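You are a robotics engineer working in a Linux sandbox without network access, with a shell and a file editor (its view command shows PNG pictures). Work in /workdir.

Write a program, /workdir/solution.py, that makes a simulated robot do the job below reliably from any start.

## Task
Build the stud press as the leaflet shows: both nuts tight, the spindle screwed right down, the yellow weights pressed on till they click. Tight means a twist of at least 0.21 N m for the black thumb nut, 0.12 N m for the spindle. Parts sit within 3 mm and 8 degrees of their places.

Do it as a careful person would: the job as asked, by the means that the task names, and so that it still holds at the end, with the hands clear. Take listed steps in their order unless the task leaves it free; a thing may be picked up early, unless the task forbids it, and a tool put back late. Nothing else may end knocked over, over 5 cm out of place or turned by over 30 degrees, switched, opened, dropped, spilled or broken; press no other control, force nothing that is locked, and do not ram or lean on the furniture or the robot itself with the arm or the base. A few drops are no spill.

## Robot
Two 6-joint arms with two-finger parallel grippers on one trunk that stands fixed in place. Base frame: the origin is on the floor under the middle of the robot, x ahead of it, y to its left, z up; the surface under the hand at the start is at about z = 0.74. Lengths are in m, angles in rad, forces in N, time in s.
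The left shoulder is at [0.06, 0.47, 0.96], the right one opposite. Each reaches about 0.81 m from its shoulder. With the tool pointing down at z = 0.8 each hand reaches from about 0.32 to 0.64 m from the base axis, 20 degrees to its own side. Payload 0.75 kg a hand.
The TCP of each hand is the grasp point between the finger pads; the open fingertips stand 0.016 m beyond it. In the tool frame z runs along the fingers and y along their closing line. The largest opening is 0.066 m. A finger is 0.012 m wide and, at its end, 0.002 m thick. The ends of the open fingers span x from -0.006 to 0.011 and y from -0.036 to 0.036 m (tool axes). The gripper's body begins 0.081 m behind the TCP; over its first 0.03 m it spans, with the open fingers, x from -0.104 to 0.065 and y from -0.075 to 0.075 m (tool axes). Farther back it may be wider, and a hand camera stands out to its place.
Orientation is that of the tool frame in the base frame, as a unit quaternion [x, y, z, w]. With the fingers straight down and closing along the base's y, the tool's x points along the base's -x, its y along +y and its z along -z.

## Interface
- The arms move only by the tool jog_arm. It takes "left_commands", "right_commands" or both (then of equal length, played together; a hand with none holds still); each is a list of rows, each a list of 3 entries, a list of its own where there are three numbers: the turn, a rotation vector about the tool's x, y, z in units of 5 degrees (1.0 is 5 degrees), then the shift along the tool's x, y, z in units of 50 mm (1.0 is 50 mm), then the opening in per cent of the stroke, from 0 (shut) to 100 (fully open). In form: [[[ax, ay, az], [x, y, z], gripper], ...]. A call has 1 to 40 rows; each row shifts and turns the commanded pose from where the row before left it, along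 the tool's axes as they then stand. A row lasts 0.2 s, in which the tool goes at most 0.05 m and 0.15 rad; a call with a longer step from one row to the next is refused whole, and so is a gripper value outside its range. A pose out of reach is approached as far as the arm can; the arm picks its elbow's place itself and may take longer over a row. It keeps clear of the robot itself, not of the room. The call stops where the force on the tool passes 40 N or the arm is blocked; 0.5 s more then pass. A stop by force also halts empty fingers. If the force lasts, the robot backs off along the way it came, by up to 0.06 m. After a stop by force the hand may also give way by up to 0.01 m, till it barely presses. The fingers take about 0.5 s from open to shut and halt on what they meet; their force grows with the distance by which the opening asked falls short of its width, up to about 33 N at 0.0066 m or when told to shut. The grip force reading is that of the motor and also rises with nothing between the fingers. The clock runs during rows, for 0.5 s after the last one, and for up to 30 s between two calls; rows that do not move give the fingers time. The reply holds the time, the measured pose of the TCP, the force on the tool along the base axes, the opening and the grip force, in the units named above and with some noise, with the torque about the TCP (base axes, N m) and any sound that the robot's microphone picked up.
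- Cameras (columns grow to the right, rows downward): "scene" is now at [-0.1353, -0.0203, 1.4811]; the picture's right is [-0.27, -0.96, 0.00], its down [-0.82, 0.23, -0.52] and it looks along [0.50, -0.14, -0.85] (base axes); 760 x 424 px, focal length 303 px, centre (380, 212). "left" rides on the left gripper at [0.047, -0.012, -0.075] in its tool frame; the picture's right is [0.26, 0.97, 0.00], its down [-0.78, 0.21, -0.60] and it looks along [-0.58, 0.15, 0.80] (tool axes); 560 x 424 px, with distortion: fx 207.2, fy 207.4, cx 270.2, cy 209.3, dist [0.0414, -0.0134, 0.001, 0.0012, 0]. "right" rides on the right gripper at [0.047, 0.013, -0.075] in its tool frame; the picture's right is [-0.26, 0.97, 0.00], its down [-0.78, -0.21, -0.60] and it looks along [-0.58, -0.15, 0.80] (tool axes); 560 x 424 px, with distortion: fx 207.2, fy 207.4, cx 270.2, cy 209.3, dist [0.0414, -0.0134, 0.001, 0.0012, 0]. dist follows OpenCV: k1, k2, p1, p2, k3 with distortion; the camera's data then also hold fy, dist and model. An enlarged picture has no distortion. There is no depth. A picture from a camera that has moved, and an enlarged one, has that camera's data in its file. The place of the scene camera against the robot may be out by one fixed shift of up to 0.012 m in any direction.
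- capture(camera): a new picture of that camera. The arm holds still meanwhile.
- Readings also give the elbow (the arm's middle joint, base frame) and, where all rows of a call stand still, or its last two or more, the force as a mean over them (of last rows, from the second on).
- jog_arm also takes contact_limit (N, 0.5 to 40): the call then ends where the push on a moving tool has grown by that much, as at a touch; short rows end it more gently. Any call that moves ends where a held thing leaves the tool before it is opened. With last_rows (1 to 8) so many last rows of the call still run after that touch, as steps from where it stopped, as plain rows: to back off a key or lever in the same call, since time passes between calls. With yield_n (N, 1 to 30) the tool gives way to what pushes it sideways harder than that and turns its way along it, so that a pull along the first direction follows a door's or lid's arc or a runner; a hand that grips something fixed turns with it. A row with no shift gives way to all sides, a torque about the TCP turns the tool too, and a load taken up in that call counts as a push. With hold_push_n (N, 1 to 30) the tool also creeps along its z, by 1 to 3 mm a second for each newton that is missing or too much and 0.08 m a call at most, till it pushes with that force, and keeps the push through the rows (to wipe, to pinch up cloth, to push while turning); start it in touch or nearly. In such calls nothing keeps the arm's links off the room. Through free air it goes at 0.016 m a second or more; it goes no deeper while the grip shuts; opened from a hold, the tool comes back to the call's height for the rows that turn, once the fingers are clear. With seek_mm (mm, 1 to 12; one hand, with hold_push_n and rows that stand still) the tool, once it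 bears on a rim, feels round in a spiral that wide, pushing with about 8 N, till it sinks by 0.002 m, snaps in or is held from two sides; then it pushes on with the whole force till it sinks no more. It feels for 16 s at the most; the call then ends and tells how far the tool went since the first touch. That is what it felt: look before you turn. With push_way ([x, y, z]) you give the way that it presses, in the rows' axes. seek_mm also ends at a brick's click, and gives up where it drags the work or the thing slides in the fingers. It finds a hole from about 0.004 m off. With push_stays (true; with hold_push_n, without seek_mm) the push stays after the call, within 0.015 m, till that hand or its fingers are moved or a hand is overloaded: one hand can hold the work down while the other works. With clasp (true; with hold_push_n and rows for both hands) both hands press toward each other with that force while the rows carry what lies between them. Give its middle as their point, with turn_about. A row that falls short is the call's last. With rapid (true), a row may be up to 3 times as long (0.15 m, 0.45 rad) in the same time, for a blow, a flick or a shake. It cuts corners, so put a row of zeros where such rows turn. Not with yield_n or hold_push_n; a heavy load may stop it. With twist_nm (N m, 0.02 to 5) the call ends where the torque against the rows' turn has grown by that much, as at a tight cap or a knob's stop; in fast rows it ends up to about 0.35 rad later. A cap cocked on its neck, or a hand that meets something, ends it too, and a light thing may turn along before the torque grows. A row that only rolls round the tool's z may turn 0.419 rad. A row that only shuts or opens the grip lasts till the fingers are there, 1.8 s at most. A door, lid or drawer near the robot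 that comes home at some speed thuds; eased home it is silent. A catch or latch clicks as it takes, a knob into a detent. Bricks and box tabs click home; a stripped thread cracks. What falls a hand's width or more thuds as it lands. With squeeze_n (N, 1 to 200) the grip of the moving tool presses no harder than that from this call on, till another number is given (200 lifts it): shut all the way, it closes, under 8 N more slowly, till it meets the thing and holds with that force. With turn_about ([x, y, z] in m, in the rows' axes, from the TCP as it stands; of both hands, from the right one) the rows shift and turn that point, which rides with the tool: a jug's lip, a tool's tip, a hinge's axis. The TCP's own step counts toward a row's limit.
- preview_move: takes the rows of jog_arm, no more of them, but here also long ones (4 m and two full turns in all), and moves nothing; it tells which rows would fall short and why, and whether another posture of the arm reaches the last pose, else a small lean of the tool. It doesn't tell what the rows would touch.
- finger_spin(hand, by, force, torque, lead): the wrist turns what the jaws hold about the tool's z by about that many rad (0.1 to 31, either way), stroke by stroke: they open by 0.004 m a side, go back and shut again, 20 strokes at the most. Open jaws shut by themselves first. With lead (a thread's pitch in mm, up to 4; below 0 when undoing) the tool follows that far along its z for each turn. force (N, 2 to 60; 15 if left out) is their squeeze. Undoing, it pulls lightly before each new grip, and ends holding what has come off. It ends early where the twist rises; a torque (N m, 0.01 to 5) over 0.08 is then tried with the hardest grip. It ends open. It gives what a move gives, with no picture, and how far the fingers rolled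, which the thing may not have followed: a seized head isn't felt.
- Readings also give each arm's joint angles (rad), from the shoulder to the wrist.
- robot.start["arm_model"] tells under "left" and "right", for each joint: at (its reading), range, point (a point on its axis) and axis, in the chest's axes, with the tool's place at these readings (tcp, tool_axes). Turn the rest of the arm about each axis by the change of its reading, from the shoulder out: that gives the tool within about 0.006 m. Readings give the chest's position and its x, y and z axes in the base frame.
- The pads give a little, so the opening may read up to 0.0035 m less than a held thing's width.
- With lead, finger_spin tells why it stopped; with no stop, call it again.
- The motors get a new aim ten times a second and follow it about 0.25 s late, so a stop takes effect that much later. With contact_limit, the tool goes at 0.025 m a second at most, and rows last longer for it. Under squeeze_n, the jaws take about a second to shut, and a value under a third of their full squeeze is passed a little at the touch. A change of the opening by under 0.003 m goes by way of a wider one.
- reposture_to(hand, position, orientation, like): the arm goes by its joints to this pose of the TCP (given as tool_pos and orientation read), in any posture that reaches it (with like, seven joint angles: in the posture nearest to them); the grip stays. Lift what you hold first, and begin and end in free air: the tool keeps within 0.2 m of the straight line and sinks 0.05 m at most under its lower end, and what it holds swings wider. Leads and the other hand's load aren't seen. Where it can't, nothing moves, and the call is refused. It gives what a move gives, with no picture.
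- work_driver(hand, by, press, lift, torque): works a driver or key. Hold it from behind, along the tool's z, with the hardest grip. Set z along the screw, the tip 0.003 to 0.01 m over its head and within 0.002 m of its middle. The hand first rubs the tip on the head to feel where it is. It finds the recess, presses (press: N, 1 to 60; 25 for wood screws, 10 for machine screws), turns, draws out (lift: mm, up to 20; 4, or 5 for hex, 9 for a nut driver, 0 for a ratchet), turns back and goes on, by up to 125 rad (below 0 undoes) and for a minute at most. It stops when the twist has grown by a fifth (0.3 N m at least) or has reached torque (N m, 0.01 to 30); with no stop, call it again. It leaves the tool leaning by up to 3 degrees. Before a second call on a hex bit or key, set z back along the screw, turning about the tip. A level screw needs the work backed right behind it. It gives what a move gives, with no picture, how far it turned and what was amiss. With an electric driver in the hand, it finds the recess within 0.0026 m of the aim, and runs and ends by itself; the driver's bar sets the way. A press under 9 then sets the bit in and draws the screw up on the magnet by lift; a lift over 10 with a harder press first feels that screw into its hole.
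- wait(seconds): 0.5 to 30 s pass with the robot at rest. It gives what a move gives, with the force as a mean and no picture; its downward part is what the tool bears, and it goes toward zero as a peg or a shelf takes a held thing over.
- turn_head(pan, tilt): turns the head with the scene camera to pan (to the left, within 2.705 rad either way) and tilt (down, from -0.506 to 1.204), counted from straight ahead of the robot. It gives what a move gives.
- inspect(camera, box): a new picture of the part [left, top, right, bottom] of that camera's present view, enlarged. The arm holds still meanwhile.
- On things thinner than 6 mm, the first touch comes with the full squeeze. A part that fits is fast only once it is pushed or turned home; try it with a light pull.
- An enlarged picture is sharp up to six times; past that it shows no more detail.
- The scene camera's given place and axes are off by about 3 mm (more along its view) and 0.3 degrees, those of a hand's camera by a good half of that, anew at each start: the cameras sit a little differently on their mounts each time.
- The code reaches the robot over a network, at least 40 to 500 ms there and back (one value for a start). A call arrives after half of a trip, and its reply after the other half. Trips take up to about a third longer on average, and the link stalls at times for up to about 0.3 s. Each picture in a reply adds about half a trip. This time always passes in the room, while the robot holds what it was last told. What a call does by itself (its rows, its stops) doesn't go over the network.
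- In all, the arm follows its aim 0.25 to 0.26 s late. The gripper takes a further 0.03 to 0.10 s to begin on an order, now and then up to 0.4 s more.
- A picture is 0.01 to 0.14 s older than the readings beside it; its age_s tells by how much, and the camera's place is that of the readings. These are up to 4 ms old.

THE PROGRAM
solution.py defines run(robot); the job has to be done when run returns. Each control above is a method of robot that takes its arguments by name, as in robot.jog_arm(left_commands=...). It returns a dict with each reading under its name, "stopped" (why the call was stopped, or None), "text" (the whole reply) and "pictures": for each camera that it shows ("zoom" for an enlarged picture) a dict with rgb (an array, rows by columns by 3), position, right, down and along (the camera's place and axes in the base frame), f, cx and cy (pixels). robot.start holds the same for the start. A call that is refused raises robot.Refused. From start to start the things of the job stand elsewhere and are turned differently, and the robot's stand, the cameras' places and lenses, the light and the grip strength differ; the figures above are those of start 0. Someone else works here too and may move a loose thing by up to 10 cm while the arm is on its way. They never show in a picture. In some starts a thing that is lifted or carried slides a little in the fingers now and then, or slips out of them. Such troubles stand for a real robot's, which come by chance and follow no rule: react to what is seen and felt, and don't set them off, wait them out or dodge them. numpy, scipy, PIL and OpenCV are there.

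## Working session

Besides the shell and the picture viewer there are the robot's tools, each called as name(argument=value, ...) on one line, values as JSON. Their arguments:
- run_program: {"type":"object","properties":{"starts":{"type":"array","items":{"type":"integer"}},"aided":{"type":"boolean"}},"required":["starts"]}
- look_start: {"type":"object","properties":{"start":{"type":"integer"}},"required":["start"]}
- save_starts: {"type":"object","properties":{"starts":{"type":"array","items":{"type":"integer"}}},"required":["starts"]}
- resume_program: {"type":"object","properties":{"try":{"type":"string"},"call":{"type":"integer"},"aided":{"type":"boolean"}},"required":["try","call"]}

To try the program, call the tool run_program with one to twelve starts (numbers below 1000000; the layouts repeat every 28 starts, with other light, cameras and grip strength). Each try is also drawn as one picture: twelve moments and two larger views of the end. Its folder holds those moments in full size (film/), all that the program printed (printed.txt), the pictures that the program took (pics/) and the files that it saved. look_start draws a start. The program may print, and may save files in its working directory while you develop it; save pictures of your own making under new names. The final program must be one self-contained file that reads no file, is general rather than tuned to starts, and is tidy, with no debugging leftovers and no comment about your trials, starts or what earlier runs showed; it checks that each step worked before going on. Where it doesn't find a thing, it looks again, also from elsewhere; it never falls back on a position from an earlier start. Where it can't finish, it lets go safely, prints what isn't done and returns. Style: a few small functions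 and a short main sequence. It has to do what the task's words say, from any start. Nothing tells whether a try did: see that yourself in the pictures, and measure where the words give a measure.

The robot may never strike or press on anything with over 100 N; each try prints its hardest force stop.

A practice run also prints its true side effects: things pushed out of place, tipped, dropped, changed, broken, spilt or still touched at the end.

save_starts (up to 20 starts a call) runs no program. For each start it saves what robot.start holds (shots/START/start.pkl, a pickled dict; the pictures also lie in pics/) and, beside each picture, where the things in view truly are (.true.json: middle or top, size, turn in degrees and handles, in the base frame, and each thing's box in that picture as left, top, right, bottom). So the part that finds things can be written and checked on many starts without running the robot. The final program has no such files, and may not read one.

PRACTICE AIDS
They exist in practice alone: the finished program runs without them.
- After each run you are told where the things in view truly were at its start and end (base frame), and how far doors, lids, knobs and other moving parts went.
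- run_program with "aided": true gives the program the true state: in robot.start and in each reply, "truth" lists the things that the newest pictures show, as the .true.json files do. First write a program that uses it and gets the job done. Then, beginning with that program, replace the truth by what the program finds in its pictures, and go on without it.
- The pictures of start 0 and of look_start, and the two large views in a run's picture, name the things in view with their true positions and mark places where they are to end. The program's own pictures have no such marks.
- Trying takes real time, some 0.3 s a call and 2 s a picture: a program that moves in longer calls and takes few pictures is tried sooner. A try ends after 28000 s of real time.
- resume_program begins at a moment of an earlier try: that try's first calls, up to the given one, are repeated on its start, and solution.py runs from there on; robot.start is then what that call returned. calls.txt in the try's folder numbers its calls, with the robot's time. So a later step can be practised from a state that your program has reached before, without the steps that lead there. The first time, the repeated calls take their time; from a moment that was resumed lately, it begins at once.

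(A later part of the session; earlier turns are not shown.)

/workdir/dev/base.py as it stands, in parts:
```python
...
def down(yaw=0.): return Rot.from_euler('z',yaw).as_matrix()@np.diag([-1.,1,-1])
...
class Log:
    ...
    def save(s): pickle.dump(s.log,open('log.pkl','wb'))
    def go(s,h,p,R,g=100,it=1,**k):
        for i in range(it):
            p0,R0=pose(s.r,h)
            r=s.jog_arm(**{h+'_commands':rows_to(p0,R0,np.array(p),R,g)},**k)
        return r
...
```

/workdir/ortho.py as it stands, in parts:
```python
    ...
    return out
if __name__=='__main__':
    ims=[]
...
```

```bash
cd /workdir; cat runs/006_start3/printed.txt; ls runs/006_start3/pics | tail -20
```

```text
go [-0.6  2.1  7. ] [ 0.23 -0.23  0.34] 4.0 0.93 [] [-0.3, -0.5, 0.6]
go [-0.4 -0.3 -2.8] [-0.11  0.23  0.  ] 5.0 0.54 [] [-0.6, -1.6, 0.8]
go [-0.6 -0.9 -3.4] [-0.23  0.34 -0.11] 5.9 0.47 [] [-1.1, -0.2, 0.6]
go [-1.3 -1.5 -3.3] [-0.46  0.46 -0.11] 7.0 1.11 [] [-0.8, -1.1, -1.1]
go [-0.3 -0.5 -1.7] [-0.23  0.34 -0.11] 7.8 0.52 [] [-1.0, -0.7, -2.0]
clock: 7.8
left_tool_pos: [0.241, 0.469, 1.0974]
left_orientation: [0.001, 1.0, -0.001, -0.005]
left_force: [1.3, 0.2, 1.0]
left_torque: [0.03, -0.06, 0.07]
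left_finger_gap: 0.0659
left_grasp_force: 0.1
left_joint angles: [0.005, -0.572, 0.0, 1.967, 0.002, 1.758, 0.002]
left_elbow: [-0.0524, 0.475, 1.2447]
right_tool_pos: [0.3997, -0.2005, 0.8983]
right_orientation: [0.001, 1.0, -0.002, -0.003]
right_force: [-1.0, -0.7, -2.0]
right_torque: [0.01, -0.01, -0.05]
right_finger_gap: 0.0663
right_grasp_force: 0.0
right_joint angles: [0.67, 0.358, 0.0, 1.632, 0.002, 1.159, 0.67]
right_elbow: [0.185, -0.3719, 1.2206]
right joints allow a turn about the tool's z of: [2.269, -3.665]
chest position: [0.0001, -0.0001, 0.96]
chest axes: [[1.0, 0.0, 0.0], [0.0, 1.0, 0.0], [0.0, 0.0, 1.0]]
head pan, tilt: [-0.143, 0.881]
zero [-0.2 -0.4 -1.5] [-0.23  0.34 -0.11] 8.7 0.56
zero [ 0.1 -0.3 -1.3] [-0.23  0.23 -0.11] 9.6 0.46
zero [ 0.2 -0.2 -1.2] [-0.11  0.23 -0.11] 10.5 0.43
0 1 [ 0.4 -0.3 -1.1] [-0.11  0.23 -0.11] [0.2, -0.3, -0.1]
0 1 [ 1.2  0.3 -1. ] [ 0.    0.   -0.11] [2.9, 2.4, -0.4]
0 1 [ 1.2  0.3 -1.1] [ 0.11  0.   -0.11] [4.3, 2.5, -0.6]
0 1 [ 0.1 -0.4 -1.7] [ 0.    0.   -0.23] [3.7, 2.1, -0.7]
0 -1 [-0.4 -0.7 -2.1] [ 0.    0.   -0.23] [3.1, 2.3, -0.8]
0 -1 [-0.4 -0.7 -2. ] [ 0.    0.   -0.23] [1.7, 1.0, -1.5]
0 -1 [-0.4 -0.7 -1.9] [ 0.    0.   -0.23] [0.2, 0.6, -1.1]
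0 -1 [-0.3 -0.7 -1.8] [ 0.    0.   -0.23] [-1.4, -0.9, -0.8]
0 -1 [ 0.1 -0.4 -1.2] [ 0.11 -0.11 -0.23] [-2.1, -1.7, -0.7]
0 -1 [1.3 0.6 0.9] [ 0.23 -0.23 -0.11] [-3.2, -2.4, -0.3]
0 1 [1.5 0.7 1.1] [ 0.23 -0.34 -0.11] [-1.4, -1.4, 0.3]
0 1 [1.6 0.7 1.2] [ 0.23 -0.34 -0.11] [-0.5, -0.4, -1.1]
1 1 [1.7 0.8 1.2] [ 0.23 -0.34 -0.11] [-1.0, 0.0, -0.3]
1 1 [1.7 0.8 1.3] [ 0.34 -0.34 -0.11] [-0.5, -1.4, -0.2]
1 1 [2.3 1.3 2.1] [ 0.34 -0.34 -0.23] [-3.9, -2.2, -0.2]
1 1 [2.2 1.7 2.2] [ 0.34 -0.34 -0.23] [-2.3, -1.9, 0.1]
1 -1 [2.3 1.8 2.3] [ 0.34 -0.34 -0.23] [-1.2, -1.5, -0.7]
1 -1 [2.6 1.8 2.4] [ 0.46 -0.46 -0.23] [0.7, 1.2, 0.7]
1 -1 [2.5 1.8 2.3] [ 0.46 -0.46 -0.23] [0.6, 0.8, -0.7]
1 -1 [2.7 1.9 2.3] [ 0.46 -0.46 -0.23] [0.8, 1.3, -0.1]
1 -1 [2.4 1.3 2. ] [ 0.46 -0.46 -0.11] [1.8, 2.5, 0.0]
1 -1 [2.4 1.2 1.9] [ 0.46 -0.34 -0.11] [1.4, 2.1, 0.0]
1 1 [2.3 1.1 1.8] [ 0.46 -0.34 -0.11] [2.9, 2.1, 0.2]
1 1 [2.3 1.  1.8] [ 0.46 -0.34 -0.11] [0.3, 0.3, 0.0]
2 1 [2.5 1.1 1.8] [ 0.46 -0.46 -0.11] [0.2, 0.9, 0.3]
2 1 [2.8 1.4 1.7] [ 0.57 -0.57 -0.11] [0.5, 0.1, 0.8]
2 1 [2.9 1.6 0.9] [ 0.46 -0.69 -0.11] [1.3, 1.4, 0.5]
2 1 [2.9 1.5 0.4] [ 0.57 -0.69 -0.11] [1.5, 1.3, 1.0]
2 -1 [2.8 1.  0.1] [ 0.46 -0.57 -0.11] [0.3, 0.1, -0.1]
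2 -1 [2.4 0.6 0.1] [ 0.46 -0.46 -0.11] [1.2, 1.1, -0.1]
2 -1 [1.8 0.5 0. ] [ 0.34 -0.34 -0.11] [-1.0, -0.1, -1.1]
2 -1 [1.5 0.2 0. ] [ 0.23 -0.34 -0.11] [0.3, 0.2, 0.6]
2 -1 [ 1.  -0.3  0.4] [ 0.11 -0.11 -0.11] [-1.3, -0.6, -2.0]
2 -1 [ 0.7 -0.6  0.5] [ 0.    0.   -0.11] [-1.1, -0.3, -0.8]
2 1 [ 0.8 -0.6  0.6] [ 0.    0.   -0.11] [-0.3, 0.5, -2.3]
2 1 [ 1.  -0.4  0.7] [ 0.11 -0.11 -0.11] [-0.7, 0.1, -1.7]
1.685704231262207 taken
go [ 1.8 -0.5  0.1] [-0.23 -0.46 -0.11]
0.9539813995361328
0.9426567554473877
1.296306848526001
right hand would fall short: row 1 (row 1: joint 2 at its end (1 is at the shoulder); short by 0.326 m and 0.0 rad; no clear posture reaches the last pose from here) dict_keys(['stopped', 'text', 'right hand would fall short', 'pictures', 'wall'])
000_left.json
000_left.png
000_right.json
000_right.png
000_scene.json
000_scene.png
053_right.json
053_right.png
057_right.json
057_right.png
058_zoom.json
058_zoom.png
060_right.json
060_right.png
061_zoom.json
061_zoom.png
062_zoom.json
062_zoom.png
```

```bash
cd /workdir; cat > dev/mont.py <<'EOF'
import sys,cv2,numpy as np
def mont(ims,out,cols=2,scale=1.0,labels=None):
    ims=[cv2.imread(i) if isinstance(i,str) else np.ascontiguousarray(i[...,::-1]) for i in ims]
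    if labels:
        for m,l in zip(ims,labels): cv2.putText(m,str(l),(4,18),0,0.6,(0,255,255),2)
    h=max(i.shape[0] for i in ims); w=max(i.shape[1] for i in ims)
    rows=(len(ims)+cols-1)//cols
    W=np.zeros((h*rows,w*cols,3),np.uint8)
    for k,m in enumerate(ims): W[k//cols*h:k//cols*h+m.shape[0],k%cols*w:k%cols*w+m.shape[1]]=m
    if scale!=1: W=cv2.resize(W,None,fx=scale,fy=scale,interpolation=cv2.INTER_AREA)
    cv2.imwrite(out,W)
if __name__=='__main__':
    mont(sys.argv[3:],'/workdir/pics/m.png',int(sys.argv[1]),float(sys.argv[2]),[s.split('/')[-1][:-4] for s in sys.argv[3:]])
EOF
P=runs/006_start3/pics; python3 dev/mont.py 3 1 $P/053_right.png $P/057_right.png $P/058_zoom.png $P/060_right.png $P/061_zoom.png $P/062_zoom.png; cat $P/060_right.json $P/061_zoom.json
```

```text
{"position": [0.3027, -0.0762, 0.875], "right": [0.2552, 0.9668, 0.0042], "down": [0.7789, -0.2082, 0.5916], "along": [0.5729, -0.1477, -0.8062], "f": 207.2, "cx": 270.2, "cy": 209.3, "fy": 207.4, "dist": [0.0414, -0.0134, 0.001, 0.0012, 0], "model": "radial", "age_s": 0.042}{"position": [0.3027, -0.0762, 0.875], "right": [0.2552, 0.9668, 0.0042], "down": [0.7789, -0.2082, 0.5916], "along": [0.5729, -0.1477, -0.8062], "f": 585.5, "cx": 280.9, "cy": 361.0, "age_s": 0.026}
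```

View /workdir/pics/m.png

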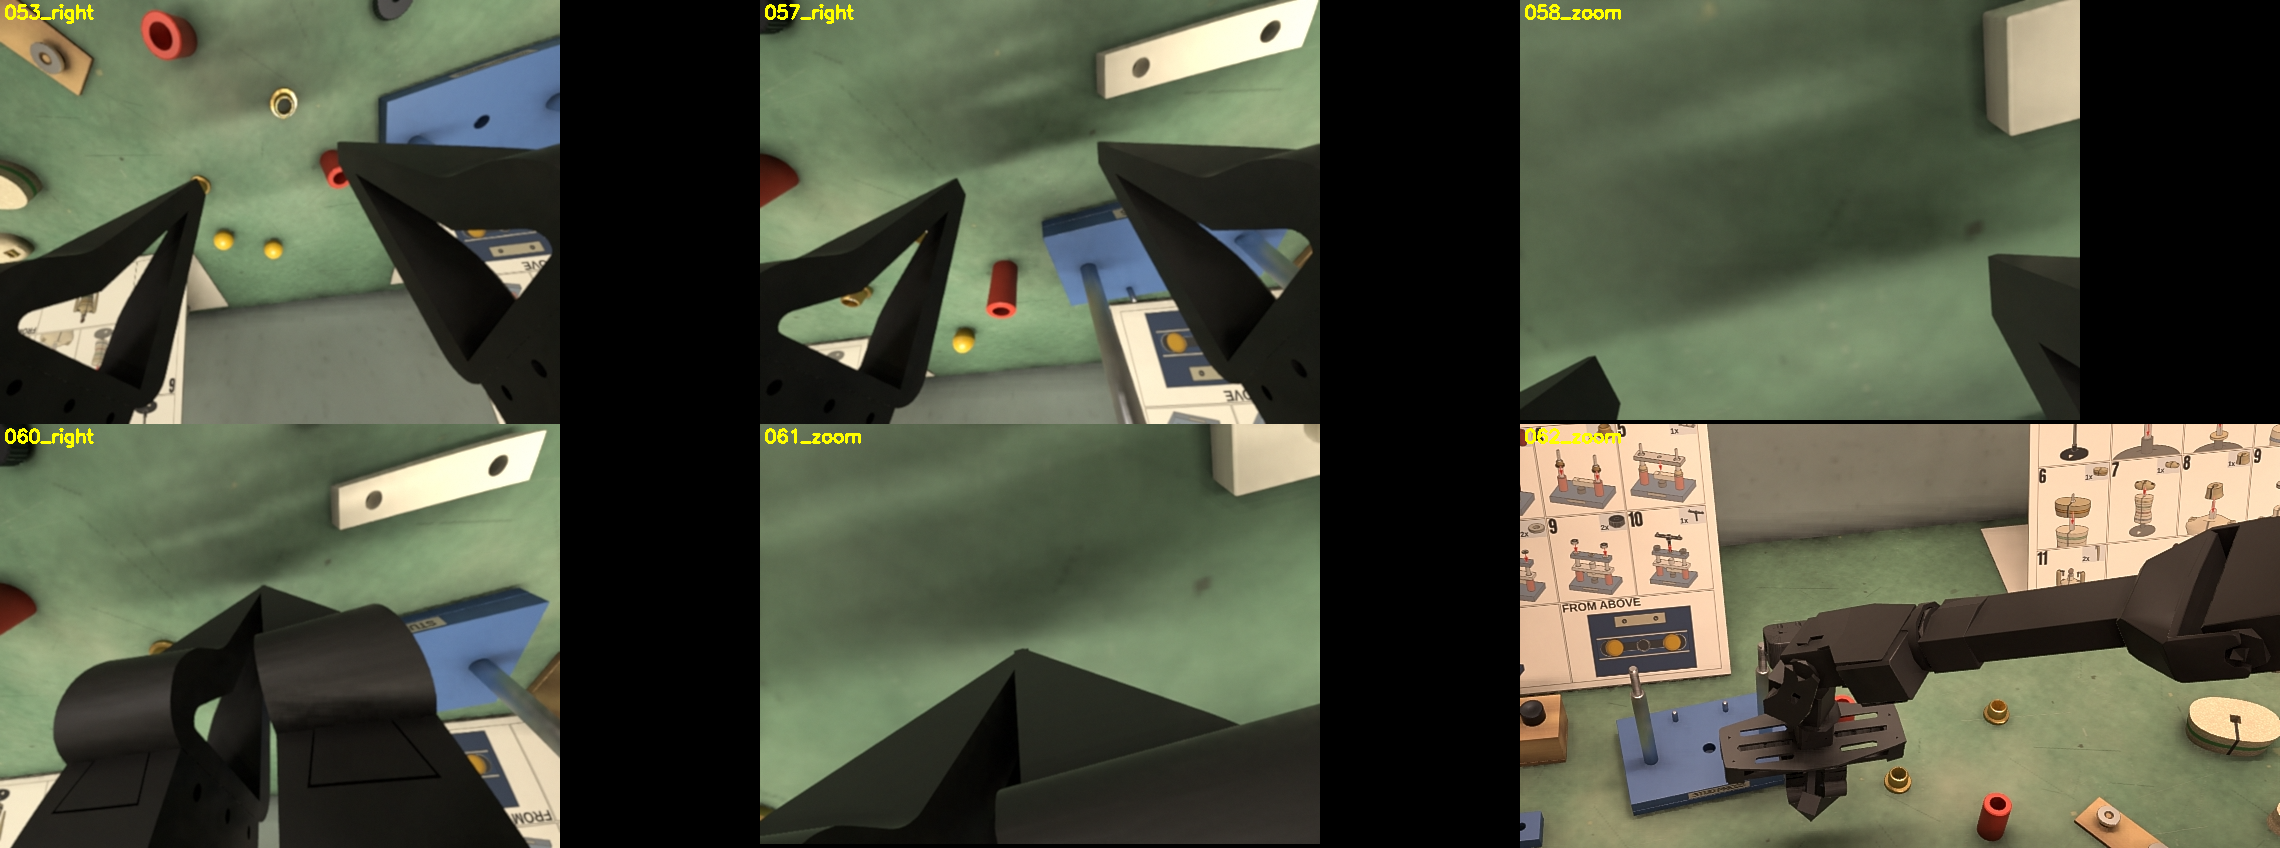

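```bash
cd /workdir; cat >> dev/base.py <<'EOF'
def proj(c,p):
    d=np.array(p)-c['position']
    z=d@c['along']
    return np.stack([c['cx']+c['f']*(d@c['right'])/z, c['cy']+c['f']*(d@c['down'])/z],-1)
def survey(L):
    L.reposture_to(hand='left',position=[0.24,0.47,1.10],orientation=[0,1,0,0])
    L.reposture_to(hand='right',position=[0.24,-0.47,1.10],orientation=[0,1,0,0])
    L.turn_head(pan=0,tilt=0.9)
    c=L.capture(camera='scene')['pictures']['scene']
    for x in (0.62,0.35):
        for y in (0.48,0.17,-0.14,-0.45):
            u,v=proj(c,[x,y,0.75])
            L.inspect(camera='scene',box=[int(u-64),int(v-36),int(u+64),int(v+36)])
def quat(R): return list(Rot.from_matrix(R).as_quat())
EOF
cat > solution.py <<'EOF'
import sys; sys.path.insert(0,'/workdir/dev')
from base import *
def run(robot):
    L=Log(robot); survey(L)
    rng=np.random.default_rng(0)
    for h,sg in (('right',-1),('left',1)):
        for i in range(45):
            while True:
                p=np.array([rng.uniform(0.28,0.6),sg*rng.uniform(-0.1,0.42),rng.uniform(0.935,0.96)])
                if np.hypot(p[0]-0.06,p[1]-sg*0.47)<0.58 and (h=='right' or p[0]<0.5): break
            R=down(rng.uniform(-1.6,1.6)-sg*0.5)
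            if i>=30: R=Rot.from_rotvec([*rng.normal(0,0.2,2),0]).as_matrix()@R
            try:
                if i==0: L.reposture_to(hand=h,position=list(p),orientation=quat(R))
                else: L.go(h,p,R)
            except robot.Refused as e: print(e); continue
            L.jog_arm(**{h+'_commands':[[[0,0,0],[0,0,0],100]]*2})
            L.capture(camera=h)
        L.reposture_to(hand=h,position=[0.24,sg*0.47,1.10],orientation=[0,1,0,0])
    L.save()
EOF
```

```text
(no output)
```

run_program(starts=[3,10,31], aided=true)

```text
start 3: the program ran to its end; ended at 379 s after 284 calls; force stops 0; side effects: none; picture: runs/007_start3/film.png
truly, at the start (base frame, m): press bed middle [0.462, 0.0, 0.817], turned -84.0 degrees; black anvil die middle [0.504, 0.168, 0.783], turned -91.0 degrees; white fence bar middle [0.322, -0.002, 0.748], turned -88.0 degrees; ram plate middle [0.283, 0.206, 0.746], turned -104.0 degrees; steel punch die middle [0.265, 0.133, 0.777], turned 74.0 degrees; blue cross bar middle [0.396, 0.241, 0.748], turned -91.0 degrees; red rubber spring middle [0.334, -0.258, 0.762], turned 153.0 degrees; brass guide bush middle [0.472, -0.303, 0.748], turned -131.0 degrees; thick washer middle [0.278, -0.399, 0.755], turned -56.0 degrees; red rubber spring middle [0.474, -0.138, 0.762], turned -35.0 degrees; brass guide bush middle [0.401, -0.182, 0.748], turned -93.0 degrees; thick washer middle [0.324, -0.368, 0.755], turned -56.0 degrees; black thumb nut middle [0.347, -0.089, 0.747], turned 51.0 degrees; black thumb nut middle [0.262, -0.187, 0.747], turned -178.0 degrees; spindle middle [0.424, 0.35, 0.751], turned -175.0 degrees; yellow fly weight middle [0.565, -0.303, 0.753], turned 114.0 degrees
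truly, at the end (base frame, m): press bed middle [0.462, 0.0, 0.817], turned -84.0 degrees; black anvil die middle [0.504, 0.168, 0.783], turned -91.0 degrees; white fence bar middle [0.322, -0.002, 0.748], turned -88.0 degrees; ram plate middle [0.283, 0.206, 0.746], turned -104.0 degrees; steel punch die middle [0.265, 0.133, 0.777], turned 74.0 degrees; blue cross bar middle [0.396, 0.241, 0.748], turned -91.0 degrees; red rubber spring middle [0.334, -0.258, 0.762], turned 153.0 degrees; brass guide bush middle [0.472, -0.303, 0.748], turned -131.0 degrees; thick washer middle [0.278, -0.399, 0.755], turned -56.0 degrees; red rubber spring middle [0.474, -0.138, 0.762], turned -35.0 degrees; brass guide bush middle [0.401, -0.182, 0.748], turned -93.0 degrees; thick washer middle [0.324, -0.368, 0.755], turned -56.0 degrees; black thumb nut middle [0.347, -0.089, 0.747], turned 51.0 degrees; black thumb nut middle [0.262, -0.187, 0.747], turned -178.0 degrees; spindle middle [0.424, 0.35, 0.751], turned -175.0 degrees; yellow fly weight middle [0.565, -0.303, 0.753], turned 114.0 degrees

start 10: the program ran to its end; ended at 352 s after 284 calls; force stops 0; side effects: none; picture: runs/007_start10/film.png
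truly, at the start (base frame, m): press bed middle [0.511, -0.008, 0.817], turned -76.0 degrees; black anvil die middle [0.56, 0.13, 0.783], turned -90.0 degrees; white fence bar middle [0.342, -0.196, 0.748], turned -70.0 degrees; ram plate middle [0.354, 0.063, 0.746], turned -118.0 degrees; steel punch die middle [0.32, 0.192, 0.765], turned 75.0 degrees; blue cross bar middle [0.477, 0.306, 0.748], turned -93.0 degrees; red rubber spring middle [0.304, -0.084, 0.762], turned 18.0 degrees; brass guide bush middle [0.538, -0.204, 0.748], turned -88.0 degrees; thick washer middle [0.337, -0.361, 0.755], turned -70.0 degrees; red rubber spring middle [0.702, -0.188, 0.762], turned 170.0 degrees; brass guide bush middle [0.395, -0.06, 0.748], turned -79.0 degrees; thick washer middle [0.389, -0.342, 0.755], turned -70.0 degrees; black thumb nut middle [0.42, -0.2, 0.747], turned 60.0 degrees; black thumb nut middle [0.484, -0.162, 0.747], turned -142.0 degrees; spindle middle [0.596, 0.342, 0.751], turned -138.0 degrees; yellow fly weight middle [0.469, -0.339, 0.753], turned -30.0 degrees
truly, at the end (base frame, m): press bed middle [0.511, -0.008, 0.817], turned -76.0 degrees; black anvil die middle [0.56, 0.13, 0.783], turned -90.0 degrees; white fence bar middle [0.342, -0.196, 0.748], turned -70.0 degrees; ram plate middle [0.354, 0.063, 0.746], turned -118.0 degrees; steel punch die middle [0.32, 0.192, 0.765], turned 75.0 degrees; blue cross bar middle [0.477, 0.306, 0.748], turned -93.0 degrees; red rubber spring middle [0.304, -0.084, 0.762], turned 18.0 degrees; brass guide bush middle [0.538, -0.204, 0.748], turned -88.0 degrees; thick washer middle [0.337, -0.361, 0.755], turned -70.0 degrees; red rubber spring middle [0.702, -0.188, 0.762], turned 170.0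 degrees; brass guide bush middle [0.395, -0.06, 0.748], turned -79.0 degrees; thick washer middle [0.389, -0.342, 0.755], turned -70.0 degrees; black thumb nut middle [0.42, -0.2, 0.747], turned 60.0 degrees; black thumb nut middle [0.484, -0.162, 0.747], turned -142.0 degrees; spindle middle [0.596, 0.342, 0.751], turned -138.0 degrees; yellow fly weight middle [0.469, -0.339, 0.753], turned -30.0 degrees

start 31: the program ran to its end; ended at 378 s after 284 calls; force stops 0; side effects: none; picture: runs/007_start31/film.png
truly, at the start (base frame, m): press bed middle [0.462, 0.0, 0.817], turned -84.0 degrees; black anvil die middle [0.504, 0.168, 0.783], turned -91.0 degrees; white fence bar middle [0.322, -0.002, 0.748], turned -88.0 degrees; ram plate middle [0.283, 0.206, 0.746], turned -104.0 degrees; steel punch die middle [0.265, 0.133, 0.777], turned 74.0 degrees; blue cross bar middle [0.396, 0.241, 0.748], turned -91.0 degrees; red rubber spring middle [0.334, -0.258, 0.762], turned 153.0 degrees; brass guide bush middle [0.472, -0.303, 0.748], turned -131.0 degrees; thick washer middle [0.278, -0.399, 0.755], turned -56.0 degrees; red rubber spring middle [0.474, -0.138, 0.762], turned -35.0 degrees; brass guide bush middle [0.401, -0.182, 0.748], turned -93.0 degrees; thick washer middle [0.324, -0.368, 0.755], turned -56.0 degrees; black thumb nut middle [0.347, -0.09, 0.747], turned 51.0 degrees; black thumb nut middle [0.262, -0.187, 0.747], turned -178.0 degrees; spindle middle [0.424, 0.35, 0.751], turned -175.0 degrees; yellow fly weight middle [0.565, -0.304, 0.753], turned 114.0 degrees
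truly, at the end (base frame, m): press bed middle [0.462, 0.0, 0.817], turned -84.0 degrees; black anvil die middle [0.504, 0.168, 0.783], turned -91.0 degrees; white fence bar middle [0.322, -0.002, 0.748], turned -88.0 degrees; ram plate middle [0.283, 0.206, 0.746], turned -104.0 degrees; steel punch die middle [0.265, 0.133, 0.777], turned 74.0 degrees; blue cross bar middle [0.396, 0.241, 0.748], turned -91.0 degrees; red rubber spring middle [0.334, -0.258, 0.762], turned 153.0 degrees; brass guide bush middle [0.472, -0.303, 0.748], turned -131.0 degrees; thick washer middle [0.278, -0.399, 0.755], turned -56.0 degrees; red rubber spring middle [0.474, -0.138, 0.762], turned -35.0 degrees; brass guide bush middle [0.401, -0.182, 0.748], turned -93.0 degrees; thick washer middle [0.324, -0.368, 0.755], turned -56.0 degrees; black thumb nut middle [0.347, -0.09, 0.747], turned 51.0 degrees; black thumb nut middle [0.262, -0.187, 0.747], turned -178.0 degrees; spindle middle [0.424, 0.35, 0.751], turned -175.0 degrees; yellow fly weight middle [0.565, -0.304, 0.753], turned 114.0 degrees
```

```bash
cd /workdir; P=runs/007_start10/pics; python3 dev/mont.py 3 1 $(ls $P/*_right.png | sed -n 2,4p) $(ls $P/*_left.png | sed -n 2,4p)
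```

```text
(no output)
```

View /workdir/pics/m.png

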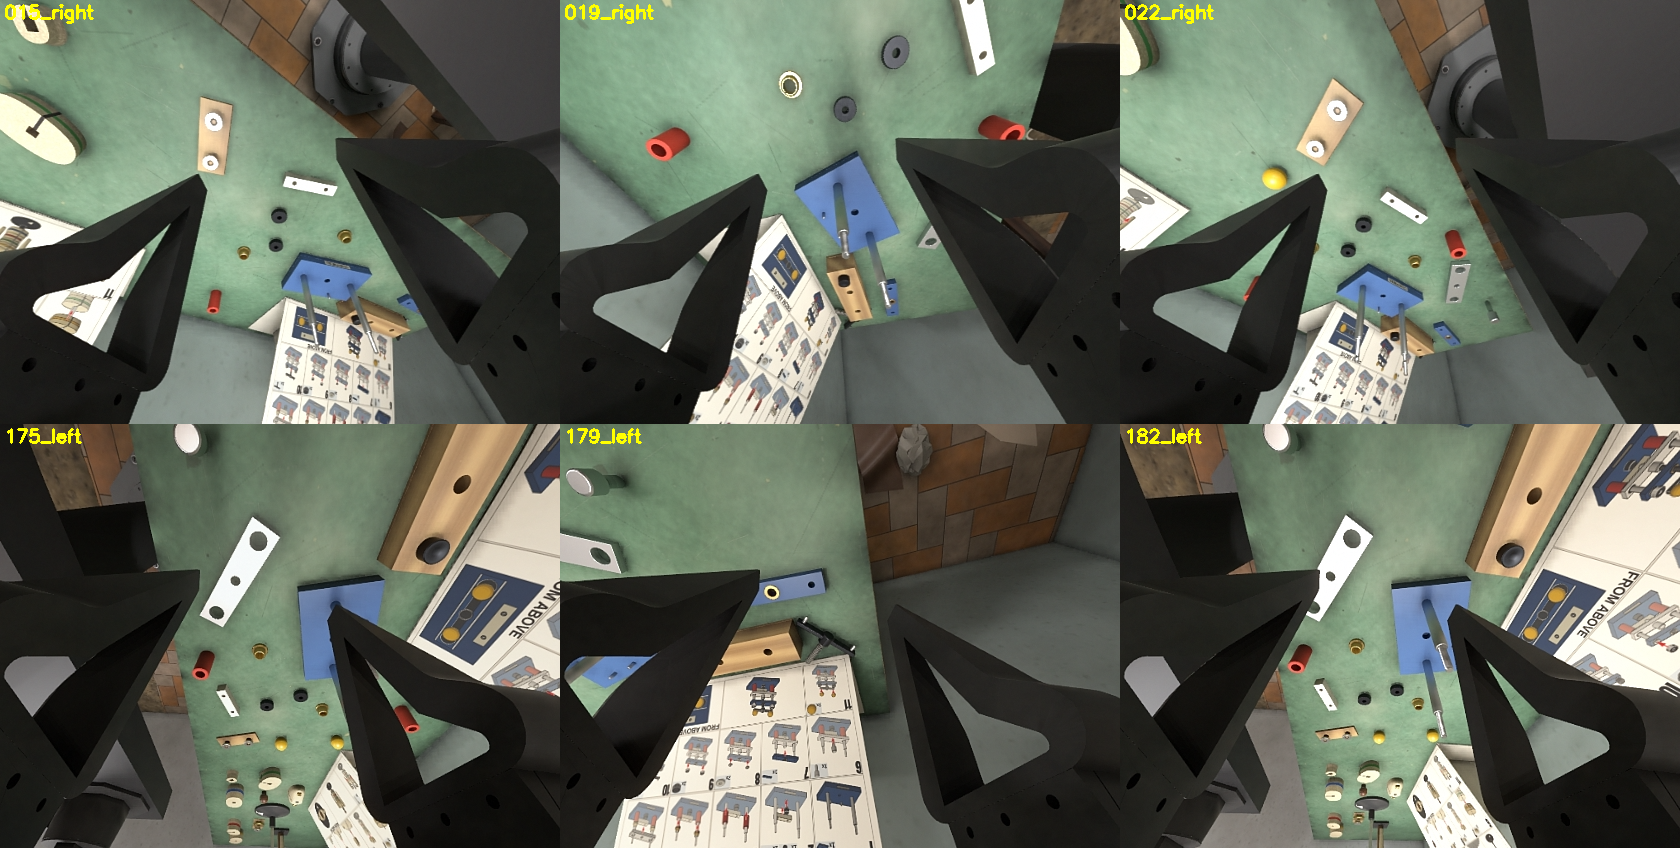

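```bash
cd /workdir; cat > dev/tex.py <<'EOF'
import numpy as np, cv2, pickle, sys
from scipy.spatial.transform import Rotation as Rot
from scipy.optimize import least_squares
Z=0.74; RES=0.001; X0,Y0=0.12,-0.68; NX,NY=700,1360
class Cam:
    def __init__(s,pic):
        s.rgb=pic['rgb']; s.p=np.array(pic['position'],float)
        R=np.column_stack([pic['right'],pic['down'],pic['along']]); u,_,vt=np.linalg.svd(R); s.R=u@vt
        s.f=np.array([pic['f'],pic.get('fy',pic['f'])]); s.c=np.array([pic['cx'],pic['cy']]); s.d=pic.get('dist',[0]*5)
    def proj(s,P,p=None,R=None):
        q=(P-(s.p if p is None else p))@(s.R if R is None else R)
        z=np.maximum(q[...,2],1e-3); x=np.clip(q[...,0]/z,-1.6,1.6); y=np.clip(q[...,1]/z,-1.6,1.6)
        k1,k2,p1,p2,k3=s.d; r2=x*x+y*y; a=1+r2*(k1+r2*(k2+r2*k3))
        return np.stack([x*a+2*p1*x*y+p2*(r2+2*x*x),y*a+p1*(r2+2*y*y)+2*p2*x*y],-1)*s.f+s.c
def grid():
    X,Y=np.meshgrid(X0+RES*np.arange(NX),Y0+RES*np.arange(NY),indexing='ij')
    return np.stack([X,Y,np.full_like(X,Z)],-1)
G=grid()
def greenmask(rgb):
    a=cv2.GaussianBlur(rgb,(0,0),1).astype(np.float32)+3
    return (a[...,1]>1.0*a[...,0])&(a[...,1]>1.12*a[...,2])&(a[...,1]>35)
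def flat(c,P,blur=0):
    uv=c.proj(P).astype(np.float32)
    g=np.log(c.rgb.astype(np.float32).sum(-1)+10)
    if blur: g=cv2.GaussianBlur(g,(0,0),blur)
    m=cv2.erode(greenmask(c.rgb).astype(np.uint8),np.ones((5,5),np.uint8),borderValue=0)
    g=cv2.remap(g,uv,None,cv2.INTER_LINEAR); m=cv2.remap(m,uv,None,cv2.INTER_NEAREST).astype(np.float32)
    nb=lambda s_:cv2.GaussianBlur(g*m,(0,0),s_)/(cv2.GaussianBlur(m,(0,0),s_)+1e-6)
    h=(nb(0.9)-nb(3.5))*m
    h=h/np.sqrt(cv2.GaussianBlur(h*h,(0,0),8)/(cv2.GaussianBlur(m,(0,0),8)+1e-6)+1e-5)
    return h,m
def tablemap(pics):
    H=np.zeros((NX,NY),np.float32); M=H.copy()
    for p in pics:
        h,m=flat(Cam(p),G); H+=h; M+=m
    return H/np.maximum(M,1),np.minimum(M,1)
if __name__=='__main__':
    log=pickle.load(open(sys.argv[1]+'/log.pkl','rb'))
    H,M=tablemap([r['pictures']['zoom'] for n,k,r in log if n=='inspect'])
    caps=[r['pictures'][k['camera']] for n,k,r in log if n=='capture' and k['camera']!='scene']
    h,m=flat(Cam(caps[1]),G)
    cv2.imwrite('pics/m.png',np.clip(np.hstack([H[100:550,200:750],h[100:550,200:750]])*50+128,0,255).repeat(2,0).repeat(2,1))
EOF
python3 dev/tex.py runs/007_start10
```

```text
[ WARN:0@1.947] global loadsave.cpp:1063 imwrite_ Unsupported depth image for selected encoder is fallbacked to CV_8U.
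```

View /workdir/pics/m.png

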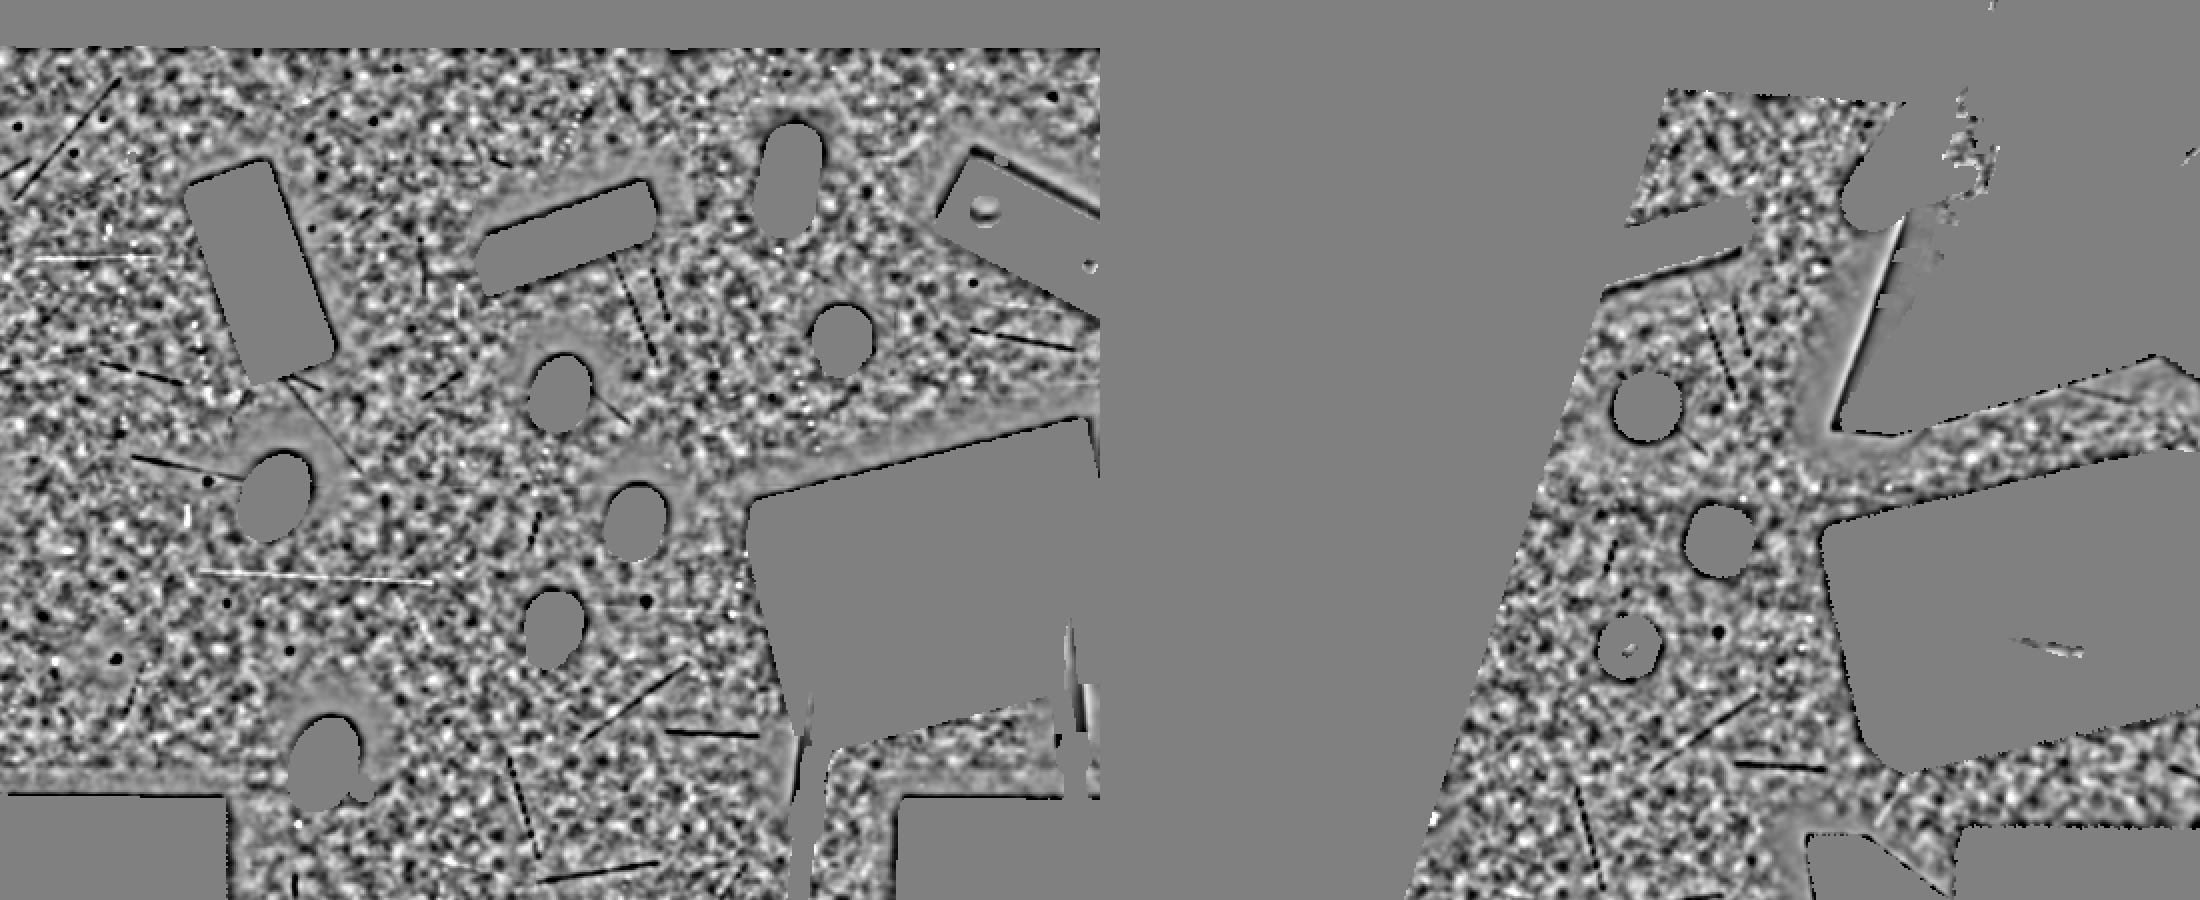

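```bash
cd /workdir; cat >> dev/tex.py <<'EOF'
EOF
cat > dev/tex2.py <<'EOF'
from tex import *
import time
def locate(c,H,M,p,R,search,W=18,step=14):
    c.p,c.R=p,R
    i0=int((p[0]-X0)/RES); j0=int((p[1]-Y0)/RES); n=int((p[2]-Z)*1.5/RES)
    a0,a1,b0,b1=max(i0-n,0),min(i0+n,NX),max(j0-n,0),min(j0+n,NY)
    h,m=flat(c,G[a0:a1,b0:b1])
    ms=cv2.blur(m,(2*W+1,2*W+1)); A=[];B=[];S=[]
    for i in range(W,h.shape[0]-W,step):
        for j in range(W,h.shape[1]-W,step):
            I,J=i+a0,j+b0; s=search+W
            if ms[i,j]<0.75 or I<s or J<s or I>=NX-s or J>=NY-s: continue
            if np.hypot(I-i0,J-j0)>n: continue
            r=cv2.matchTemplate(H[I-s:I+s+1,J-s:J+s+1],h[i-W:i+W+1,j-W:j+W+1],cv2.TM_CCOEFF_NORMED)
            _,v,_,(y,x)=cv2.minMaxLoc(r)
            if v<0.3 or not(0<x<2*search and 0<y<2*search): continue
            dx=0.5*(r[x-1,y]-r[x+1,y])/(r[x-1,y]-2*v+r[x+1,y]); dy=0.5*(r[x,y-1]-r[x,y+1])/(r[x,y-1]-2*v+r[x,y+1])
            A.append(G[I,J]); B.append(G[I,J]+RES*np.array([x+dx-search,y+dy-search,0])); S.append(v)
    if len(A)<8: return None
    A=np.array(A);B=np.array(B);S=np.array(S)
    Hm,inl=cv2.findHomography(A[:,:2]*1000,B[:,:2]*1000,cv2.RANSAC,2.0 if search>10 else 1.0)
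    if Hm is None: return None
    inl=inl.ravel()>0
    if inl.sum()<8: return None
    rays=(A[inl]-p)@R; B=B[inl]
    def res(x):
        d=rays@(Rot.from_rotvec(x[3:]).as_matrix()@R).T; q=p+x[:3]
        return ((q+d*((Z-q[2])/d[:,2:]))-B)[:,:2].ravel()*1000
    s=least_squares(res,np.zeros(6),loss='soft_l1',f_scale=0.3,x_scale=0.001)
    sd=np.sqrt(np.mean(s.fun**2)); cov=np.linalg.inv(s.jac.T@s.jac)*sd**2*4
    return p+s.x[:3],Rot.from_rotvec(s.x[3:]).as_matrix()@R,inl.sum(),len(A),sd,S[inl].mean(),np.sqrt(np.diag(cov))
if __name__=='__main__':
  np.set_printoptions(precision=2,suppress=True,linewidth=200)
  for d in sys.argv[1:]:
    log=pickle.load(open(d+'/log.pkl','rb'))
    H,M=tablemap([r['pictures']['zoom'] for n,k,r in log if n=='inspect'])
    out=[]
    for n,k,r in log:
        if n!='capture' or k['camera']=='scene': continue
        h=k['camera']; c=Cam(r['pictures'][h]); p0,R0=c.p,c.R; t=time.time()
        o=locate(c,H,M,p0,R0,45,step=22)
        for _ in range(2):
            if o: o=locate(c,H,M,o[0],o[1],6)
        if not o: print(h,'fail'); continue
        tp=np.array(r[h+'_tool_pos']); dR=o[1]@R0.T; tt=o[0]+dR@(tp-p0)
        out.append(dict(h=h,q=np.array(r[h+'_joint angles']),tp=tp,tq=r[h+'_orientation'],p0=p0,R0=R0,p=o[0],R=o[1],sd=o[6],n=o[2],f=r[h+'_force'],tau=r[h+'_torque']))
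        if len(sys.argv)==2: print(h[0],tp,out[-1]['q'][[0,1,3,4,5,6]],'dp',(tt-tp)*1000,'dR',np.degrees(Rot.from_matrix(dR).as_rotvec()),o[2],o[3],'%.2f %.2f'%(o[4],o[5]),'%.2f %.1fs'%(np.degrees(o[6][3:].max()),time.time()-t))
    pickle.dump((out,log[0][2]['arm_model']),open(d+'/poses.pkl','wb'))
EOF
cd dev; python3 tex2.py ../runs/007_start10 | awk 'NR<=22 || (NR>45 && NR<64)'
```

```text
Traceback (most recent call last):
  File "/workdir/dev/tex2.py", line 45, in <module>
    tp=np.array(r[h+'_tool_pos']); dR=o[1]@R0.T; tt=o[0]+dR@(tp-p0)
                ~^^^^^^^^^^^^^^^
KeyError: 'right_tool_pos'
```

```bash
cd /workdir/dev; python3 - <<'EOF'
s=open('tex2.py').read()
s=s.replace("""        if n!='capture' or""","""        if 'left_tool_pos' in r: last=r
        if n!='capture' or""").replace("t=time.time()\n","t=time.time(); r=last\n")
open('tex2.py','w').write(s)
EOF
python3 tex2.py ../runs/007_start10 | awk 'NR<=22 || (NR>45 && NR<64)'
```

```text
r [ 0.29 -0.32  0.96] [ 0.57 -0.23  2.17  0.    1.21 -0.26] dp [-9.99  6.88  2.78] dR [2.21 0.87 1.14] 573 607 0.20 0.83 0.01 0.6s
r [ 0.51 -0.18  0.95] [ 0.58  0.69  0.9  -0.    1.58 -0.94] dp [-11.23   3.66   1.59] dR [2.41 1.09 1.91] 425 430 0.19 0.80 0.02 0.6s
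r [ 0.29 -0.34  0.93] [ 0.51 -0.23  2.25  0.    1.11 -0.75] dp [-10.56   6.85   2.63] dR [2.2  0.75 0.98] 462 477 0.20 0.83 0.02 0.5s
r [ 0.33 -0.35  0.95] [ 0.41 -0.13  2.11  0.    1.18  0.55] dp [-7.24  4.51  2.33] dR [2.17 0.43 1.08] 570 588 0.20 0.82 0.01 0.6s
r [ 0.5  -0.24  0.95] [0.48 0.5  1.22 0.   1.42 0.37] dp [-7.54  2.57  2.01] dR [2.29 0.7  1.61] 591 627 0.18 0.84 0.01 0.7s
r [ 0.6  -0.4   0.95] [ 0.12  0.74  0.8   0.01  1.61 -0.87] dp [-10.05   3.67   1.19] dR [ 2.8  -0.12  2.05] 427 433 0.19 0.82 0.02 0.5s
r [ 0.5  -0.11  0.93] [ 0.69  0.93  0.5  -0.01  1.72 -0.53] dp [-10.35   3.08   1.31] dR [2.18 1.22 2.22] 328 338 0.22 0.82 0.03 0.5s
r [ 0.45 -0.06  0.94] [ 0.81  0.89  0.58 -0.01  1.7  -0.92] dp [-11.77   2.79   1.42] dR [2.02 1.55 2.17] 350 368 0.20 0.78 0.02 0.5s
r [ 0.38 -0.21  0.95] [0.68 0.24 1.64 0.01 1.26 0.5 ] dp [-7.67  3.75  2.05] dR [1.92 0.98 1.28] 676 699 0.21 0.81 0.01 0.7s
r [ 0.31 -0.33  0.96] [ 0.52 -0.19  2.14  0.    1.19  0.85] dp [-7.78  4.13  2.57] dR [2.02 0.63 1.15] 510 537 0.19 0.82 0.01 0.6s
r [ 0.33 -0.14  0.95] [ 0.89  0.27  1.57 -0.01  1.3   1.26] dp [-7.96  1.91  1.56] dR [1.52 1.35 1.36] 621 640 0.18 0.81 0.01 0.7s
r [ 0.3  -0.11  0.94] [ 0.99  0.3   1.57 -0.01  1.28  1.8 ] dp [-8.44  0.52  1.38] dR [1.24 1.48 1.29] 414 431 0.17 0.82 0.01 0.5s
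r [ 0.34 -0.38  0.94] [ 0.29 -0.12  2.11  0.01  1.15  1.04] dp [-7.13  2.15  2.02] dR [2.13 0.18 1.03] 448 466 0.17 0.82 0.02 0.5s
r [ 0.48 -0.38  0.94] [ 0.2   0.28  1.58  0.01  1.28 -1.76] dp [-11.86   4.58   2.04] dR [2.56 0.29 1.32] 573 582 0.18 0.82 0.01 0.6s
r [ 0.44 -0.13  0.95] [ 0.74  0.58  1.09 -0.02  1.48 -1.34] dp [-12.8    2.95   1.39] dR [2.03 1.49 1.7 ] 407 422 0.18 0.79 0.02 0.5s
r [ 0.44 -0.17  0.95] [0.66 0.48 1.26 0.01 1.41 0.43] dp [-7.76  3.3   1.82] dR [2.06 1.02 1.55] 696 717 0.20 0.82 0.01 0.7s
r [ 0.51 -0.27  0.97] [0.41 0.49 1.19 0.01 1.46 1.14] dp [-7.24  0.38  1.77] dR [2.17 0.48 1.71] 651 673 0.17 0.83 0.01 0.7s
r [ 0.52 -0.38  0.95] [0.2  0.4  1.37 0.01 1.38 1.25] dp [-7.88  0.06  1.76] dR [2.23 0.04 1.52] 497 515 0.14 0.85 0.01 0.6s
r [ 0.55 -0.41  0.96] [0.12 0.5  1.18 0.   1.46 0.75] dp [-7.15  0.63  1.71] dR [ 2.37 -0.15  1.74] 414 426 0.15 0.83 0.02 0.5s
r [ 0.59 -0.37  0.96] [ 0.19  0.73  0.8  -0.    1.61 -0.24] dp [-8.71  3.02  1.67] dR [ 2.5  -0.    2.06] 348 365 0.22 0.83 0.03 0.5s
r [ 0.36 -0.32  0.95] [ 0.47 -0.02  1.95 -0.01  1.21  0.72] dp [-7.47  3.62  2.29] dR [2.1  0.63 1.16] 584 609 0.17 0.83 0.01 0.6s
r [ 0.45 -0.13  0.96] [ 0.72  0.58  1.05 -0.01  1.51  1.69] dp [-7.79 -0.71  1.49] dR [1.7  1.21 1.8 ] 565 582 0.17 0.80 0.01 0.6s
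l [0.39 0.12 0.94] [ 0.81  0.49  1.27  0.    1.41 -0.93] dp [-6.24  1.99 -1.28] dR [ 0.59 -0.5   0.36] 332 338 0.20 0.79 0.02 0.5s
l [0.42 0.4  0.95] [ 0.18  0.08  1.83  0.01  1.24 -0.33] dp [-7.78  2.6  -0.71] dR [0.98 0.07 0.2 ] 260 266 0.15 0.82 0.03 0.4s
l [0.42 0.13 0.95] [ 0.77  0.52  1.18 -0.01  1.44 -0.92] dp [-6.46  2.27 -1.18] dR [ 0.61 -0.49  0.38] 330 340 0.20 0.80 0.02 0.6s
l [0.45 0.32 0.96] [ 0.36  0.25  1.59  0.01  1.31 -0.64] dp [-7.18  3.08 -1.28] dR [ 0.78 -0.19  0.25] 279 290 0.17 0.81 0.02 0.4s
l [0.33 0.11 0.96] [ 0.93  0.36  1.42 -0.02  1.35  0.25] dp [-7.33  3.76 -1.19] dR [ 0.64 -0.6   0.31] 390 407 0.17 0.81 0.01 0.5s
l [ 0.37 -0.01  0.96] [ 0.99  0.95  0.4  -0.    1.8   0.69] dp [-8.54  3.54 -1.25] dR [ 0.65 -0.56  0.63] 487 505 0.20 0.80 0.01 0.7s
l [0.43 0.37 0.93] [0.27 0.17 1.79 0.01 1.19 0.4 ] dp [-8.91  2.6  -0.47] dR [0.96 0.06 0.16] 200 205 0.17 0.86 0.04 0.4s
l [ 0.39 -0.    0.95] [ 0.97  1.01  0.27 -0.01  1.86  0.04] dp [-7.84  3.57 -1.47] dR [ 0.58 -0.61  0.71] 457 465 0.17 0.80 0.01 0.6s
l [0.39 0.39 0.94] [ 0.24  0.02  1.98  0.01  1.15 -0.23] dp [-7.9   2.92 -0.76] dR [ 0.95 -0.03  0.13] 256 262 0.15 0.84 0.03 0.4s
l [ 0.29 -0.01  0.96] [ 1.14  0.68  0.9  -0.02  1.57  1.56] dp [-9.56  2.61 -1.04] dR [ 0.69 -0.6   0.49] 331 338 0.20 0.80 0.03 0.4s
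l [0.28 0.27 0.95] [ 0.73 -0.12  2.09  0.01  1.17  0.69] dp [-8.35  3.61 -0.9 ] dR [ 0.84 -0.4   0.16] 335 340 0.17 0.84 0.02 0.4s
l [0.47 0.1  0.96] [0.73 0.74 0.75 0.   1.65 1.58] dp [-10.5    1.28  -1.57] dR [ 0.96 -0.38  0.5 ] 301 318 0.22 0.80 0.02 0.5s
l [0.33 0.21 0.95] [ 0.78  0.12  1.8  -0.    1.23 -0.88] dp [-5.86  2.87 -1.29] dR [ 0.57 -0.48  0.23] 328 342 0.17 0.82 0.03 0.4s
l [0.38 0.27 0.96] [ 0.56  0.11  1.79  0.    1.25 -0.47] dp [-6.65  3.37 -1.09] dR [ 0.72 -0.32  0.2 ] 368 376 0.15 0.82 0.02 0.5s
l [0.36 0.32 0.95] [ 0.45 -0.03  1.97  0.01  1.19 -0.13] dp [-7.51  3.7  -1.06] dR [ 0.82 -0.25  0.16] 306 314 0.14 0.86 0.02 0.4s
l [0.31 0.14 0.94] [ 0.92  0.25  1.64 -0.01  1.26 -0.43] dp [-6.27  3.13 -1.14] dR [ 0.55 -0.59  0.26] 339 363 0.19 0.81 0.03 0.4s
l [0.31 0.08 0.95] [ 1.    0.39  1.4  -0.01  1.36  0.25] dp [-6.99  3.75 -1.15] dR [ 0.63 -0.63  0.31] 390 400 0.16 0.81 0.02 0.5s
l [0.29 0.   0.96] [ 1.11  0.62  0.98  0.    1.54 -0.46] dp [-6.13  2.89 -1.57] dR [ 0.41 -0.67  0.44] 374 386 0.19 0.80 0.02 0.5s
```

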